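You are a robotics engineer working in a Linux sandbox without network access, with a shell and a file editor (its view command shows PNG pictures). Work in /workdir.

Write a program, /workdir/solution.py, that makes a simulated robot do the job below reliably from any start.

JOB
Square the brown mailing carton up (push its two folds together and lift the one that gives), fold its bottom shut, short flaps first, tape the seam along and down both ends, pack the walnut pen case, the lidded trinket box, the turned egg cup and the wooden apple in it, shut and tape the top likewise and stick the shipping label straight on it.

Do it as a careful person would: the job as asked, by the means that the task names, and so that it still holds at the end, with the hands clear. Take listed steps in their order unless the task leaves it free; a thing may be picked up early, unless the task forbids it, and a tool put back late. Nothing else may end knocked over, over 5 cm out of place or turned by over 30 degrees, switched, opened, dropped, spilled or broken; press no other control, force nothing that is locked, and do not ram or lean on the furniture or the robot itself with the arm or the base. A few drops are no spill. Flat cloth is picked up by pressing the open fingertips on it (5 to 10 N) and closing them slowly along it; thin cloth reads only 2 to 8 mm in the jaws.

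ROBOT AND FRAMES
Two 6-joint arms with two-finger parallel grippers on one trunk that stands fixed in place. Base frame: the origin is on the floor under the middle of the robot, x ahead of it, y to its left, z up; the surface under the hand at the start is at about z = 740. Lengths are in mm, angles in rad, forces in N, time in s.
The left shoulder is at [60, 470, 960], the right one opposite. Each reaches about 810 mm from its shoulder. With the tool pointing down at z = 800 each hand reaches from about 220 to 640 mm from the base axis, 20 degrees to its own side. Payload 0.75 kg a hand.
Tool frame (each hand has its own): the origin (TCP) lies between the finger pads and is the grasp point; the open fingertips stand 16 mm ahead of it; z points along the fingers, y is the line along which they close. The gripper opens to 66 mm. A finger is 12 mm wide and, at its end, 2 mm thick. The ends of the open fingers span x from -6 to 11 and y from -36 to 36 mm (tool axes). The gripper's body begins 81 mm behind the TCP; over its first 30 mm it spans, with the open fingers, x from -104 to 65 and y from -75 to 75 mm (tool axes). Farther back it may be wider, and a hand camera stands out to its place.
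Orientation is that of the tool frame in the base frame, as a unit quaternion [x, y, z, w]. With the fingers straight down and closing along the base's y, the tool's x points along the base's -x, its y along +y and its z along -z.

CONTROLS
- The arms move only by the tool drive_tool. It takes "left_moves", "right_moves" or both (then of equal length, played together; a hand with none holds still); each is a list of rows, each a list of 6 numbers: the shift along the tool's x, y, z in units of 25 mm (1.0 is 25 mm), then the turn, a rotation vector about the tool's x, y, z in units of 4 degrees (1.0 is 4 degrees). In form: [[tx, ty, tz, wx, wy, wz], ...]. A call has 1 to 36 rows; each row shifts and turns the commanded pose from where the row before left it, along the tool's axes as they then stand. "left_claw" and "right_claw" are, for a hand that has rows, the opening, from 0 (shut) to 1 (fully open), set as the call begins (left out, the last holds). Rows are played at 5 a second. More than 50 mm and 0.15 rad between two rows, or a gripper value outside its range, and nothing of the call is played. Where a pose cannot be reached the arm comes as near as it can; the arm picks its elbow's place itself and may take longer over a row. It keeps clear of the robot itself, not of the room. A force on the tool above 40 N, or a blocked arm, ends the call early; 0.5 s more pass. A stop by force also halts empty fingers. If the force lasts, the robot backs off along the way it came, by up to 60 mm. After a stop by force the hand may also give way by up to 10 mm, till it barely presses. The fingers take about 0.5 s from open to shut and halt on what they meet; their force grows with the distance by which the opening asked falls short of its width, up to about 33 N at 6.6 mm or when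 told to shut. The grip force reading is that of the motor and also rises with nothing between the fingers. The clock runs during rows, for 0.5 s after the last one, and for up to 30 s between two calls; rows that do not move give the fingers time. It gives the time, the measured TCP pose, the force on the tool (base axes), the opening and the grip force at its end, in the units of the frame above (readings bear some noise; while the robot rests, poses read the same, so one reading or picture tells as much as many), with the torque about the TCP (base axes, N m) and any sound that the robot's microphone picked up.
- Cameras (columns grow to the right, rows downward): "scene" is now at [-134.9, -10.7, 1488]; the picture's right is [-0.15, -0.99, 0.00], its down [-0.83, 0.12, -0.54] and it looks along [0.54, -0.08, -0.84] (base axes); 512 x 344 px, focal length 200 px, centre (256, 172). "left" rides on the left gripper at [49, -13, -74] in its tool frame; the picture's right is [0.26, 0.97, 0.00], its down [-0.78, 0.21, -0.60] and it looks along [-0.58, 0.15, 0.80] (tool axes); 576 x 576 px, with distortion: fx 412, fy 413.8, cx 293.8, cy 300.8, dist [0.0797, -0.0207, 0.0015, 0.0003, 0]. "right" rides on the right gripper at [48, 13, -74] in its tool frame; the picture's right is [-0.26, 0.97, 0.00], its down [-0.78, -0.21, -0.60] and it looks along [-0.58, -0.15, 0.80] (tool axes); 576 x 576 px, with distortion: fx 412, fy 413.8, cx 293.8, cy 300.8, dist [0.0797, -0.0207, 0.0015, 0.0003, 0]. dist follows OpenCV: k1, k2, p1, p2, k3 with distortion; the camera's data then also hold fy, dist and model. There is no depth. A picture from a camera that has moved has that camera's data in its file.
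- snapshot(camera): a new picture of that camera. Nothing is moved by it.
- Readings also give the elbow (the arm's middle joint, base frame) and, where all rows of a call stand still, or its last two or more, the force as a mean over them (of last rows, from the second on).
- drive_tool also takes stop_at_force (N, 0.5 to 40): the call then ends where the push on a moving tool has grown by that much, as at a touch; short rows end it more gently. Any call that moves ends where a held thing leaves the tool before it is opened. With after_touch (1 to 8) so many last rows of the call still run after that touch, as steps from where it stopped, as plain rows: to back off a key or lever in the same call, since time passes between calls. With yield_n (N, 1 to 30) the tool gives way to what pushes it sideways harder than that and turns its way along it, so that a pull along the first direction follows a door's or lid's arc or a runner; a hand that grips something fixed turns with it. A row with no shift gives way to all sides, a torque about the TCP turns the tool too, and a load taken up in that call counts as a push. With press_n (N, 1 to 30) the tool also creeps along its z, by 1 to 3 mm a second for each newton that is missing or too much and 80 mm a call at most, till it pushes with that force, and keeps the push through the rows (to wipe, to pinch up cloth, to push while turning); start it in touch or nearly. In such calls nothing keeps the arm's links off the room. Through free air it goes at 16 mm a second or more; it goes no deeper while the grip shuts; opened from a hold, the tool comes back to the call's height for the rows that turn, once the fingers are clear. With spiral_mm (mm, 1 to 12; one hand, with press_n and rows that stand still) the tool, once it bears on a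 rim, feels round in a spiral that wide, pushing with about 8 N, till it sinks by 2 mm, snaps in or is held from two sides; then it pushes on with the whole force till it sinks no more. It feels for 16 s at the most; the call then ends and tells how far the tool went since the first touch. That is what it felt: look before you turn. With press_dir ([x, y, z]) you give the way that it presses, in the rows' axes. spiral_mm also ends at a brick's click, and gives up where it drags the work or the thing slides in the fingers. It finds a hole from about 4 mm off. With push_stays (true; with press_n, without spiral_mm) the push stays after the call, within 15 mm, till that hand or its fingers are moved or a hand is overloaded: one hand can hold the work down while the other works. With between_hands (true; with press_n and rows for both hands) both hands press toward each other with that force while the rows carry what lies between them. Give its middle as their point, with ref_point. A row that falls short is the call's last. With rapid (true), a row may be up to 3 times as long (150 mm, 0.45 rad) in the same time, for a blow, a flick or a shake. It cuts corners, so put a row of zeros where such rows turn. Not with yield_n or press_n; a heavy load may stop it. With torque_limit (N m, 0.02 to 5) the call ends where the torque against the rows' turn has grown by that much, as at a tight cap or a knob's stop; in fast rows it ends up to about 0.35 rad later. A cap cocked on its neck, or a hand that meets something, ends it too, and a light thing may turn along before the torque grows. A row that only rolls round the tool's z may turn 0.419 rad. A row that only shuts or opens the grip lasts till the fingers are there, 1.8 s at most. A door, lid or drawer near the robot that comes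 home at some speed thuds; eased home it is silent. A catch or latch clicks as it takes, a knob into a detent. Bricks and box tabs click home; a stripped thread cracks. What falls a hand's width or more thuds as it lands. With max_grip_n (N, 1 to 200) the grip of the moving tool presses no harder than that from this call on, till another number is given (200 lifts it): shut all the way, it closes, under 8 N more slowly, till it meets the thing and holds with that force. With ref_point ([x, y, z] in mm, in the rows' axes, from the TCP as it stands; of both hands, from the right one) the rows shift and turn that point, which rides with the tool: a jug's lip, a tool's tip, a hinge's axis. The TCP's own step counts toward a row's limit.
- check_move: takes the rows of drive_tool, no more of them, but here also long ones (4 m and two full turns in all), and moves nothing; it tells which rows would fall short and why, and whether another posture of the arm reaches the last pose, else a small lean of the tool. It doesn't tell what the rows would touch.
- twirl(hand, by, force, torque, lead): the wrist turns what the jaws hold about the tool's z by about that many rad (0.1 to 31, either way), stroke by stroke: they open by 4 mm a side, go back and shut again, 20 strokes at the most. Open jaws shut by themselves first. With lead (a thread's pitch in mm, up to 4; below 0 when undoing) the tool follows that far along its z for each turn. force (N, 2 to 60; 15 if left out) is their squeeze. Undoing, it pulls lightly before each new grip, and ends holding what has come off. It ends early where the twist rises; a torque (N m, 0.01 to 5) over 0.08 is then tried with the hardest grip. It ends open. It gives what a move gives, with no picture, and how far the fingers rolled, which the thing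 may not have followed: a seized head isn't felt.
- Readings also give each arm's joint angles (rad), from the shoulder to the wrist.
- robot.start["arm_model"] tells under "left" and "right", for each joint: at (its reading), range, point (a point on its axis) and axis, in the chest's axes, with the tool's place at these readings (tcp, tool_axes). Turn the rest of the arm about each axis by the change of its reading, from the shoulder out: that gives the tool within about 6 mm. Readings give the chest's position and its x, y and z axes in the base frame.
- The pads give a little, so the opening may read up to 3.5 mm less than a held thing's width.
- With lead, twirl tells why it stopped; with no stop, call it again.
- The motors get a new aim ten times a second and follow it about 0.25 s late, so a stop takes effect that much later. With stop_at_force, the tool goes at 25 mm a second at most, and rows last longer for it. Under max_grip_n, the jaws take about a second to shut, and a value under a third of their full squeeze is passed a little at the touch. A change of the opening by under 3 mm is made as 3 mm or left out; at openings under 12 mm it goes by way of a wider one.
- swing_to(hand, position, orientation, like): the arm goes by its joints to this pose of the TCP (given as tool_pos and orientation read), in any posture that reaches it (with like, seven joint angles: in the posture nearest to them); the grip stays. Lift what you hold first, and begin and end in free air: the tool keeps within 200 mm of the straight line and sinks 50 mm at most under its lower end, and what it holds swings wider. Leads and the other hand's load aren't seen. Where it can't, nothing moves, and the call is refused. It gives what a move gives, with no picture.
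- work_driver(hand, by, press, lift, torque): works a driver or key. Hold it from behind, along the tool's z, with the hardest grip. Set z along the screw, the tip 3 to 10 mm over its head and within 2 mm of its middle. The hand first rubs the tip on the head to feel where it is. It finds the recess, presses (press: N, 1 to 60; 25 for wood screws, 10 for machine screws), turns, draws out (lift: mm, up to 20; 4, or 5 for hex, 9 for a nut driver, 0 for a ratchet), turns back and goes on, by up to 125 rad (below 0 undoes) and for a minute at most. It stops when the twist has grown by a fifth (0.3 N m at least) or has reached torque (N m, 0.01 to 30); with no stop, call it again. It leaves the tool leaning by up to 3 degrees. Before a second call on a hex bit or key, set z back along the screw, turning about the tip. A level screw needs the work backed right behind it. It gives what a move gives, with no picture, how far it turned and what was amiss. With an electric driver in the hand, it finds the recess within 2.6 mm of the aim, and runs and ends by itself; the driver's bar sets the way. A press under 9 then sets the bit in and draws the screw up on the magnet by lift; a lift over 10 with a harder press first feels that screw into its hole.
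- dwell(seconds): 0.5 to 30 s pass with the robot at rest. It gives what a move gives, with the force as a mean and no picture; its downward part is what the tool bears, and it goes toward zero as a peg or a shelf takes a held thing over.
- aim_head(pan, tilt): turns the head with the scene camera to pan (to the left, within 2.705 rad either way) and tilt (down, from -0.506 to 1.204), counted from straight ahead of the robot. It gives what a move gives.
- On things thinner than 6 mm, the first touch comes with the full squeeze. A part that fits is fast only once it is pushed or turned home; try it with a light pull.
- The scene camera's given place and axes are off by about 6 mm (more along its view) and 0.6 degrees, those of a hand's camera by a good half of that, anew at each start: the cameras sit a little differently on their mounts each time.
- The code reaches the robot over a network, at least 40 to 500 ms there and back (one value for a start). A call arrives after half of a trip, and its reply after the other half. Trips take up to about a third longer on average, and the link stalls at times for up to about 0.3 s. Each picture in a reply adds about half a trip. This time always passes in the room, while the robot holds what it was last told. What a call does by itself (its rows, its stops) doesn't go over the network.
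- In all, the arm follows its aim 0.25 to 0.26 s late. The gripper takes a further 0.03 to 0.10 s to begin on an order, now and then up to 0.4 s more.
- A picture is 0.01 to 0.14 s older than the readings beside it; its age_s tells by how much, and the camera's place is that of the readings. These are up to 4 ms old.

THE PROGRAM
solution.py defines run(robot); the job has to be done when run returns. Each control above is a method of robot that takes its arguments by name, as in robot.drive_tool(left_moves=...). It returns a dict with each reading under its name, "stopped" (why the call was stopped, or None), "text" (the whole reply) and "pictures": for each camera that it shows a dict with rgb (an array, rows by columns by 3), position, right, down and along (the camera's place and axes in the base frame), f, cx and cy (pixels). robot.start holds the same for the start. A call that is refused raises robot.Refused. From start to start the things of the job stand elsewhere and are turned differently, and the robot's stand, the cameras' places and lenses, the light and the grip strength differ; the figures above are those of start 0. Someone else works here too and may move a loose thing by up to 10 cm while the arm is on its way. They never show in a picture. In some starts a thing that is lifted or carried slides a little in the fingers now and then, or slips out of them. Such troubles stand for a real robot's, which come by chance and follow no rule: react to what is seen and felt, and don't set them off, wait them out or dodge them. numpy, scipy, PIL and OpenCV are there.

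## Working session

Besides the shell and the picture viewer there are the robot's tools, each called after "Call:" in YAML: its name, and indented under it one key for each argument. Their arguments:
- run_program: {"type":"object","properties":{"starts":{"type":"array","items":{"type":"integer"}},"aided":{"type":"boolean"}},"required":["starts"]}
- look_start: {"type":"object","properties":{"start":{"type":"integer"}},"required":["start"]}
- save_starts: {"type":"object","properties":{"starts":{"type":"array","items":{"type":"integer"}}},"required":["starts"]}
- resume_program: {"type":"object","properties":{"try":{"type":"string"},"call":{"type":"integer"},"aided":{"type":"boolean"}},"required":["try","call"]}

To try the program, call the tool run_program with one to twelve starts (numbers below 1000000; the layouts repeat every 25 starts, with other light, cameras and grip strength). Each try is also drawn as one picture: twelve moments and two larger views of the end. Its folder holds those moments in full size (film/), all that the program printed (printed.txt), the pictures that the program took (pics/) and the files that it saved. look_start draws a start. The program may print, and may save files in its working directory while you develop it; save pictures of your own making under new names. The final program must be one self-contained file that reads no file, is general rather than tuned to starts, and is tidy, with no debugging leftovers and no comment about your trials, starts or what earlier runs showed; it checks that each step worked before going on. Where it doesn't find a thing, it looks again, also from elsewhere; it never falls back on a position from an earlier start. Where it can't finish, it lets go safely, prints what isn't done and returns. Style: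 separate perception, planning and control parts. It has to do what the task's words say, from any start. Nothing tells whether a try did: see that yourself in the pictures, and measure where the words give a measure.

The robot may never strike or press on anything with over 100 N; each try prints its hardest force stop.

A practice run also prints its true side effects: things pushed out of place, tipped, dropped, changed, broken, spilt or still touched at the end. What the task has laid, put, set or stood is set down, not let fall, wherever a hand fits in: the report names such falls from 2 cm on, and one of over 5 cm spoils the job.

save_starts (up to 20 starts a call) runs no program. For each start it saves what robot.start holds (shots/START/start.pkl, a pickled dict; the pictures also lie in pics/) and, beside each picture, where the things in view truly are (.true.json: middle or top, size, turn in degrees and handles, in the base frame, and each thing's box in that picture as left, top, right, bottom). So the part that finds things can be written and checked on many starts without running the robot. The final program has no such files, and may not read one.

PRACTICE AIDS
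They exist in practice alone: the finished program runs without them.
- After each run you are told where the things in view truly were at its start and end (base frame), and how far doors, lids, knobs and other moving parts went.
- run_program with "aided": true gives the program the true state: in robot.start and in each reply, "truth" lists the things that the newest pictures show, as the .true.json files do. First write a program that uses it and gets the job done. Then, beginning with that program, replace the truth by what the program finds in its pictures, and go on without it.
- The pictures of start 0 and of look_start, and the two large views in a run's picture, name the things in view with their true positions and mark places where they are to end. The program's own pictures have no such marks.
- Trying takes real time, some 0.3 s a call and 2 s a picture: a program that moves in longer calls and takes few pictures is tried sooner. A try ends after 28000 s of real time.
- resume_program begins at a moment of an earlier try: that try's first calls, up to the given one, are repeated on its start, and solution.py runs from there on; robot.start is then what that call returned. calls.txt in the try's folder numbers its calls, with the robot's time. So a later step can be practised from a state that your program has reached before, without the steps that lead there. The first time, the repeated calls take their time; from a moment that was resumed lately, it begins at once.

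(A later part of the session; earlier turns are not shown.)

```bash
cd /workdir && wc -l src/* && ls tools ex
```

```text
   117 src/10_geometry.py
   110 src/20_arm.py
   169 src/25_things.py
   209 src/30_camera.py
   116 src/32_calibration.py
   170 src/34_finding.py
    94 src/40_paths.py
   175 src/42_routes.py
   129 src/44_poses.py
   336 src/46_planner.py
   232 src/50_control.py
   181 src/60_cell.py
   208 src/62_handling.py
   238 src/64_carton.py
   133 src/66_taping.py
    93 src/70_job.py
  2710 total
ex:
dev.py
dev_old.py
e1.py
e10.py
e11.py
e12.py
e13.py
e14.py
e15.py
e16.py
e17.py
e18.py
e19.py
e2.py
e20.py
e21.py
e22.py
e23.py
e24.py
e25.py
e3.py
e4.py
e5.py
e6.py
e7.py
e8.py
e9.py
kin.py
lib0.py
vis.py
x1.py

tools:
build.sh
ed.py
go.sh
guns.py
last.sh
lay.py
lg.sh
mock.py
mock_more.py
mockall.sh
mont.py
mv.sh
off.py
rp.py
slots.py
tc.py
tv.py
views.py
vm.py
why.py
```

```bash
cd /workdir && cat src/10_geometry.py src/20_arm.py src/25_things.py
```

```text
"""Sets up a flat mailing carton, packs it, tapes it and labels it with two light arms.

Parts, in this order: geometry, arm model, perception, planning, control, the job.
Lengths are in mm and angles in rad unless a name says degrees.
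"""
import itertools

import cv2
import numpy as np
from scipy.spatial.distance import cdist
from scipy.spatial.transform import Rotation

# ======================================================================================
# Geometry
# ======================================================================================

X, Y, Z = np.eye(3)
TABLE = 740.0
DEG = np.pi / 180


class Failed(Exception):
    """A step could not be done, or its check did not pass."""


def unit(v):
    v = np.asarray(v, float)
    return v / np.linalg.norm(v)


def rx(a):
    c, s = np.cos(a), np.sin(a)
    return np.array([[1, 0, 0], [0, c, -s], [0, s, c]])


def ry(a):
    c, s = np.cos(a), np.sin(a)
    return np.array([[c, 0, s], [0, 1, 0], [-s, 0, c]])


def rz(a):
    c, s = np.cos(a), np.sin(a)
    return np.array([[c, -s, 0], [s, c, 0], [0, 0, 1]])


def turn(vector):
    return cv2.Rodrigues(np.asarray(vector, float))[0]


def turn_vector(matrix):
    return Rotation.from_matrix(matrix).as_rotvec()


def wrap(angle, period=2 * np.pi):
    return (angle + period / 2) % period - period / 2


def axes(z, x):
    """The rotation whose z axis is z and whose x axis is as near to x as can be."""
    z = unit(z)
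    x = unit(x - z * np.dot(x, z))
    return np.column_stack([x, np.cross(z, x), z])


class Pose:
    """A place p and a rotation R. pose @ other chains poses, pose(points) maps points."""

    def __init__(self, p=(0, 0, 0), R=np.eye(3)):
        self.p = np.array(p, float)
        self.R = np.array(R, float)

    def __matmul__(self, other):
        return Pose(self.p + self.R @ other.p, self.R @ other.R)

    def __call__(self, points):
        return np.asarray(points, float) @ self.R.T + self.p

    def inverse(self):
        return Pose(-self.R.T @ self.p, self.R.T)

    def shifted(self, shift):
        return Pose(self.p + shift, self.R)

    def backed(self, distance):
        """The pose drawn back along its own z axis."""
        return self.shifted(-distance * self.R[:, 2])

    def turned(self, vector, about):
        R = turn(vector)
        return Pose(about + R @ (self.p - about), R @ self.R)

    def toward(self, other, share):
        return Pose(self.p + (other.p - self.p) * share,
                    self.R @ turn(turn_vector(self.R.T @ other.R) * share))

    def apart(self, other):
        """Distance and angle to another pose."""
        cosine = (np.sum(self.R * other.R) - 1) / 2
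        return np.linalg.norm(other.p - self.p), np.arccos(np.clip(cosine, -1, 1))

    @property
    def yaw(self):
        return np.arctan2(self.R[1, 0], self.R[0, 0])


def on_table(x, y, yaw=0.0):
    return Pose([x, y, TABLE], rz(yaw))


CORNER_SIGNS = np.array(list(itertools.product((-1.0, 1.0), repeat=3)))
BOX_EDGES = [(i, j) for i in range(8) for j in range(i + 1, 8) if i ^ j in (1, 2, 4)]


def box_corners(pose, size):
    return pose(CORNER_SIGNS * np.asarray(size) / 2)


# ======================================================================================
# Arm model
# ======================================================================================

HANDS = ("left", "right")
JOINT_RANGE = np.array([[-3.054, 3.054], [-1.815, 1.221], [0.25, 2.68],     # the elbow's, as far as is safe
                        [-3.054, 3.054], [-1.832, 2.199], [-3.054, 3.054]])
JOINT_STIFFNESS = np.array([70.0, 450.0, 400.0, 60.0, 120.0, 14.0])    # N m / rad
UPPER_ARM = np.array([60.0, 0.0, 300.0])
FOREARM = 300.0
WRIST_TO_TCP = 199.7
FINGERTIP = 16.0
FULL_GAP = 66.0
FINGER = np.array([[x, y, z] for z, xs, ys in ((18, (-3, 11), (-2, 4)), (-20, (-15, 22), (0, 17)),
                                               (-50, (-28, 32), (2, 32))) for x in xs for y in ys], float)
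TOOL_AXES = ry(np.pi / 2)
CAMERA_MOUNT = {"left": Pose([48.6, -13, -74.2], turn(np.array([-31.17, -23.98, 72.42]) * DEG)),
                "right": Pose([48.6, 13, -74.2], turn(np.array([-25.65, -33.32, 100.8]) * DEG))}


def other_wrist(q):
    """The joint angles that give the same tool pose with the wrist bent the other way."""
    return np.array([*q[:3], wrap(q[3] + np.pi), -q[4], wrap(q[5] + np.pi)])


class Arm:
    """Kinematics of one arm, with the errors of its joint readings and camera mount."""

    def __init__(self, name):
        self.name = name
        self.side = 1.0 if name == "right" else -1.0
        self.shoulder = np.array([60.0, -470.0 * self.side, 960.0])
        self.errors = np.zeros(12)    # six joint offsets, then the camera's shift and turn

    @property
    def offsets(self):
        return self.errors[:6]

    @property
    def mount(self):
        nominal = CAMERA_MOUNT[self.name]
        return Pose(nominal.p + self.errors[6:9], turn(self.errors[9:]) @ nominal.R)

    def chain(self, q):
        """The tool's pose, and a point on and the direction of each joint's axis."""
        s = self.side
        waist = rz(s * q[0])
        elbow = self.shoulder + waist @ ry(q[1]) @ UPPER_ARM
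        fore = waist @ ry(q[1] + q[2] - np.pi / 2)
        wrist = elbow + FOREARM * fore[:, 0]
        hand = fore @ rx(s * q[3]) @ ry(q[4])
        tool = Pose(wrist + WRIST_TO_TCP * hand[:, 0], hand @ rx(s * q[5]) @ TOOL_AXES)
        points = np.array([self.shoulder, self.shoulder, elbow, wrist, wrist, wrist])
        directions = np.array([s * Z, waist[:, 1], waist[:, 1], s * fore[:, 0], hand[:, 1],
                               s * hand[:, 0]])
        return tool, points, directions

    def tool(self, q):
        return self.chain(q)[0]

    def joints(self, pose, near=None):
        """Joint angles for a tool pose (None if too far), nearest to the given ones."""
        s = self.side
        wrist = pose.p - WRIST_TO_TCP * pose.R[:, 2] - self.shoulder
        out, upper = np.hypot(wrist[0], wrist[1]), np.linalg.norm(UPPER_ARM)
        cosine = (wrist @ wrist - upper ** 2 - FOREARM ** 2) / (2 * upper * FOREARM)
        if abs(cosine) > 1:
            return None
        bend, crook = np.arccos(cosine), np.arctan2(UPPER_ARM[0], UPPER_ARM[2])
        waist = np.arctan2(wrist[1], wrist[0])
        lift = (np.arctan2(out, wrist[2]) - crook
                - np.arctan2(FOREARM * np.sin(bend), upper + FOREARM * cosine))
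        M = (rz(waist) @ ry(lift + bend + crook - np.pi / 2)).T @ pose.R @ TOOL_AXES.T
        q = np.array([s * waist, lift, bend + crook, s * np.arctan2(M[1, 0], -M[2, 0]),
                      np.arccos(np.clip(M[0, 0], -1, 1)), s * np.arctan2(M[0, 1], M[0, 2])])
        return q if near is None else min(q, other_wrist(q), key=lambda q: np.abs(q - near)[3:].sum())

    def may_reach(self, point):
        return np.linalg.norm(point - self.shoulder) < 800

    def spare(self, q):
        """How far the joints are from their limits and from the stretched arm."""
        if q is None:
            return -1.0
        motor = q - self.offsets
        return min(np.min(motor - JOINT_RANGE[:, 0]), np.min(JOINT_RANGE[:, 1] - motor),
                   (motor[2] - 0.35) / 2)

    def torques(self, q, force, point):
        """Joint torques (N m) that go with a force at a point."""
        _, points, directions = self.chain(q)
        return np.sum(np.cross(point - points, force) * directions, axis=1) / 1000

    def stiffness(self, q, point):
        """The matrix that gives the force (N) that shifts a point on the tool (mm)."""
        _, points, directions = self.chain(q)
        J = np.cross(directions, point - points)
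        return np.linalg.inv(J.T @ (J / JOINT_STIFFNESS[:, None]) / 1000)

    def friction_lag(self, q, sense):
        """By how much the joints rest off their command after moving in the given sense."""
        tool, points, _ = self.chain(q)
        outward = rz(self.side * q[0])[:, 0]
        reach = (np.array([points[2], points[3], tool.p]) - self.shoulder) @ outward / 1000
        load = reach @ [8.3, 8.9, 3.6]
        middle = np.array([0, 0.07 * load, 0.0, 0, 0.1, 0])
        half = np.array([0.15, 0.25 + 0.08 * abs(load), 0.48, 0.25, 0.2, 0.15])
        return (middle - half * sense) * DEG


# ======================================================================================
# Models of the things
# ======================================================================================

LONG, SHORT, HEIGHT, FLAP, CARD = 210.0, 140.0, 101.0, 71.0, 3.4
SQUARE = np.pi / 2


class Block:
    """A box-shaped solid: its middle's pose, its size and the radius of its upright edges."""

    def __init__(self, pose, size, rounding=0.0):
        self.pose, self.size, self.rounding = pose, np.array(size, float), rounding

    @property
    def corners(self):
        return box_corners(self.pose, self.size)

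    @property
    def skin(self):
        """Points all round its sides."""
        half = self.size / 2
        angles = np.linspace(0, 2 * np.pi, 13)[:-1]
        core = np.array([[x, y] for x in np.linspace(-1, 1, 7) for y in np.linspace(-1, 1, 7)
                         if max(abs(x), abs(y)) == 1]) * (half[:2] - self.rounding)
        ring = self.rounding * np.column_stack([np.cos(angles), np.sin(angles)])
        rim = np.unique(np.round((core[:, None] + ring).reshape(-1, 2)), axis=0)
        return self.pose([[x, y, z] for x, y in rim for z in (-half[2], 0, half[2])])

    def placed(self, pose):
        return Block(pose @ self.pose, self.size, self.rounding)


def block(low, high, rounding=0.0):
    low, high = np.array(low, float), np.array(high, float)
    return Block(Pose((low + high) / 2), high - low, rounding)


class Carton:
    """The carton. Its frame lies in the tube's middle, x along the long walls and z toward the
    end that is worked on. Walls 0 to 3 face -y, +x, +y and -x. lean is the short walls' angle
    to x; flaps holds the inward angles of the four flaps at the +z end, then at the other."""

    def __init__(self, pose, lean=SQUARE, flaps=None):
        self.pose, self.lean = pose, lean
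        self.flaps = np.zeros((2, 4)) if flaps is None else np.array(flaps, float)

    def placed(self, pose):
        return Carton(pose, self.lean, self.flaps)

    def wall(self, k):
        """The middle of a wall's inner face: x along the wall, y into the carton."""
        middle = (X * LONG / 2 if k % 2 else -rz(self.lean)[:, 0] * SHORT / 2) * (1 if k < 2 else -1)
        return self.pose @ Pose(middle, rz((self.lean if k % 2 else 0) + np.pi * (k // 2)))

    def hinge(self, k, end=0):
        """The middle of a flap's crease: x along it, y into the carton, z out of the tube."""
        return (self.wall(k) @ Pose(R=ry(np.pi * end))
                @ Pose([0, -CARD / 2, HEIGHT / 2 - 3.6 * (k % 2)]))

    def flap(self, k, end=0, angle=None):
        """As hinge, but with z along the flap."""
        return self.hinge(k, end) @ Pose(R=rx(-(self.flaps[end, k] if angle is None else angle)))

    def blocks(self, without=()):
        """The walls and flaps, without the given flaps of the end that is worked on."""
        parts = []
        for k, width in enumerate((LONG, SHORT) * 2):
            tall = HEIGHT / 2 - 3.6 * (k % 2)
            wall = block([-width / 2 - 1, -CARD, -tall], [width / 2 + 1, 0, tall])
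            sheet = block([2.5 - width / 2, -CARD / 2, 0], [width / 2 - 2.5, CARD / 2, FLAP + 0.3])
            parts.append(wall.placed(self.wall(k)))
            parts += [sheet.placed(self.flap(k, end)) for end in (0, 1) if end or k not in without]
        return parts

    def boxes(self, without=()):
        return np.array([part.corners for part in self.blocks(without)])

    def resting(self):
        """The carton moved up or down onto the table."""
        low = self.boxes(without=range(4))[..., 2].min()
        return self.placed(self.pose.shifted(Z * (TABLE - low)))

    def folded(self, degrees):
        """The carton with the flaps of the end that is worked on at these angles."""
        return Carton(self.pose, self.lean, [np.ones(4) * degrees * DEG, self.flaps[1]])

    @property
    def place(self):
        """Where a lying carton lies, as lying_carton takes it."""
        return on_table(*self.wall(0).p[:2], self.pose.yaw)

    def over(self):
        """The same carton, with the other end as the one that is worked on."""
        return Carton(self.pose @ Pose(R=rx(np.pi)), np.pi - self.lean, self.flaps[::-1, [2, 1, 0, 3]])


def lying_carton(place, lean):
    """The carton on its front wall, with the bottom as the end that is worked on. place lies
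    under that wall's middle, with x from the left fold to the right one and y to the top."""
    middle = [np.cos(lean) * SHORT / 2, 0, np.sin(lean) * SHORT / 2 + CARD]
    return Carton(place @ Pose(middle, rx(np.pi / 2)), lean)


FLAT_LEAN = 2 * DEG
FLAT_BOXES = lying_carton(Pose(), FLAT_LEAN).boxes()
FLAT_MIDDLE = np.array([SHORT / 2, 0, 5])
LID, FLOOR, END = HEIGHT / 2 + CARD / 2, 1.5 * CARD - HEIGHT / 2, LONG / 2 + CARD    # of the shut carton


def lathe(profile, x=0.0, y=0.0):
    """Points on a round solid, from (radius, height) pairs."""
    angles = np.arange(36) * np.pi / 18
    return np.array([[x + r * np.cos(a), y + r * np.sin(a), z] for r, z in profile for a in angles])


class Thing:
    """A loose thing, in a frame that lies on the table under its middle: the blocks that it
    fills, and what it looks like as {colour: convex solids}. symmetry is the least turn that
    leaves it the same (0 if round). It is gripped along its y, where it is width wide, at
    height hold and depth behind the fingertips."""

    def __init__(self, blocks, looks, symmetry=0.0, width=0.0, hold=0.0, depth=0.0):
        self.blocks, self.looks, self.symmetry = blocks, looks, symmetry
        self.width, self.hold, self.depth = width, hold, depth
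        self.skin = np.concatenate([part.skin for part in blocks])

    def blocks_at(self, pose):
        return [part.placed(pose) for part in self.blocks]


def round_item(width, height, colour, profiles, hold, depth):
    return Thing([block([-width / 2, -width / 2, 0], [width / 2, width / 2, height], width / 2)],
                 {colour: [lathe(profile) for profile in profiles]}, 0.0, width, hold, depth)


def blocks_of(things, without=()):
    """The blocks of things ({name: pose})."""
    return [part for name, pose in things.items() if name not in without for part in THINGS[name].blocks_at(pose)]


PEN_CASE = block([-72, -20, 0], [72, 20, 26])
LABEL, FEEDER_TOP = block([-50, -30, -0.2], [50, 30, 0]), 75.0
HANDLE = block([-153, -27, 15], [-24, -6, 43])
ROLLER, ROLLER_RADIUS = np.array([141.5, -50.7, 29.0]), 12.0
THINGS = {
    "tape gun": Thing([block([-154, -28, 13], [-20, -5, 45]), block([-19, -46, 0], [91, 64, 56], 54),
                       block([60, -63, 0], [154, -20, 56])],
                      {"red": [HANDLE.corners, lathe([(37, 53)], 36, 9.5)],
                       "tape": [lathe([(54, 5), (54, 53)], 36, 9.5)]}, 2 * np.pi, 21),
    "label": Thing([block([-27, -61, 0], [94, 61, FEEDER_TOP]), LABEL.placed(Pose(Z * FEEDER_TOP))],
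                   {"white": [LABEL.corners + Z * FEEDER_TOP]}, 2 * np.pi),
    "trinket box": round_item(52, 43, "purple", [[(25, 0), (26, 27), (23, 34), (4, 43)]], 22, 9),
    "apple": round_item(54, 41, "orange", [[(13, 0), (23, 7), (27, 19), (24, 31), (15, 38)]], 19, 8),
    "pen case": Thing([PEN_CASE], {"walnut": [PEN_CASE.corners]}, np.pi, 40, 19, 8),
    "egg cup": round_item(44, 42, "pale", [[(19, 0), (19, 4), (8, 14)], [(8, 12), (18, 24), (22, 42)]], 39, 13)}
ITEMS = ("pen case", "trinket box", "egg cup", "apple")
GUN = THINGS["tape gun"]

TABLE_TOP = block([-400, -1500, 600], [1500, 1500, TABLE])
STAND = [block([-400, -800, 770], [186, 800, 826]),      # the robot's platform, and its shoulders
         *[block([-15, y - 75, 826], [135, y + 75, 990], 75) for y in (-470, 470)]]
UNSEEN = block([0, -900, TABLE], [900, 900, 850])        # what things may fill till they are found


def backdrop(things):
    """The room behind the farthest of the things, where the board with the instructions stands."""
    front = max([560.0] + [part.corners[:, 0].max() for part in blocks_of(things)]) + 45
    return block([front, -900, TABLE], [1100, 900, 1050])
```

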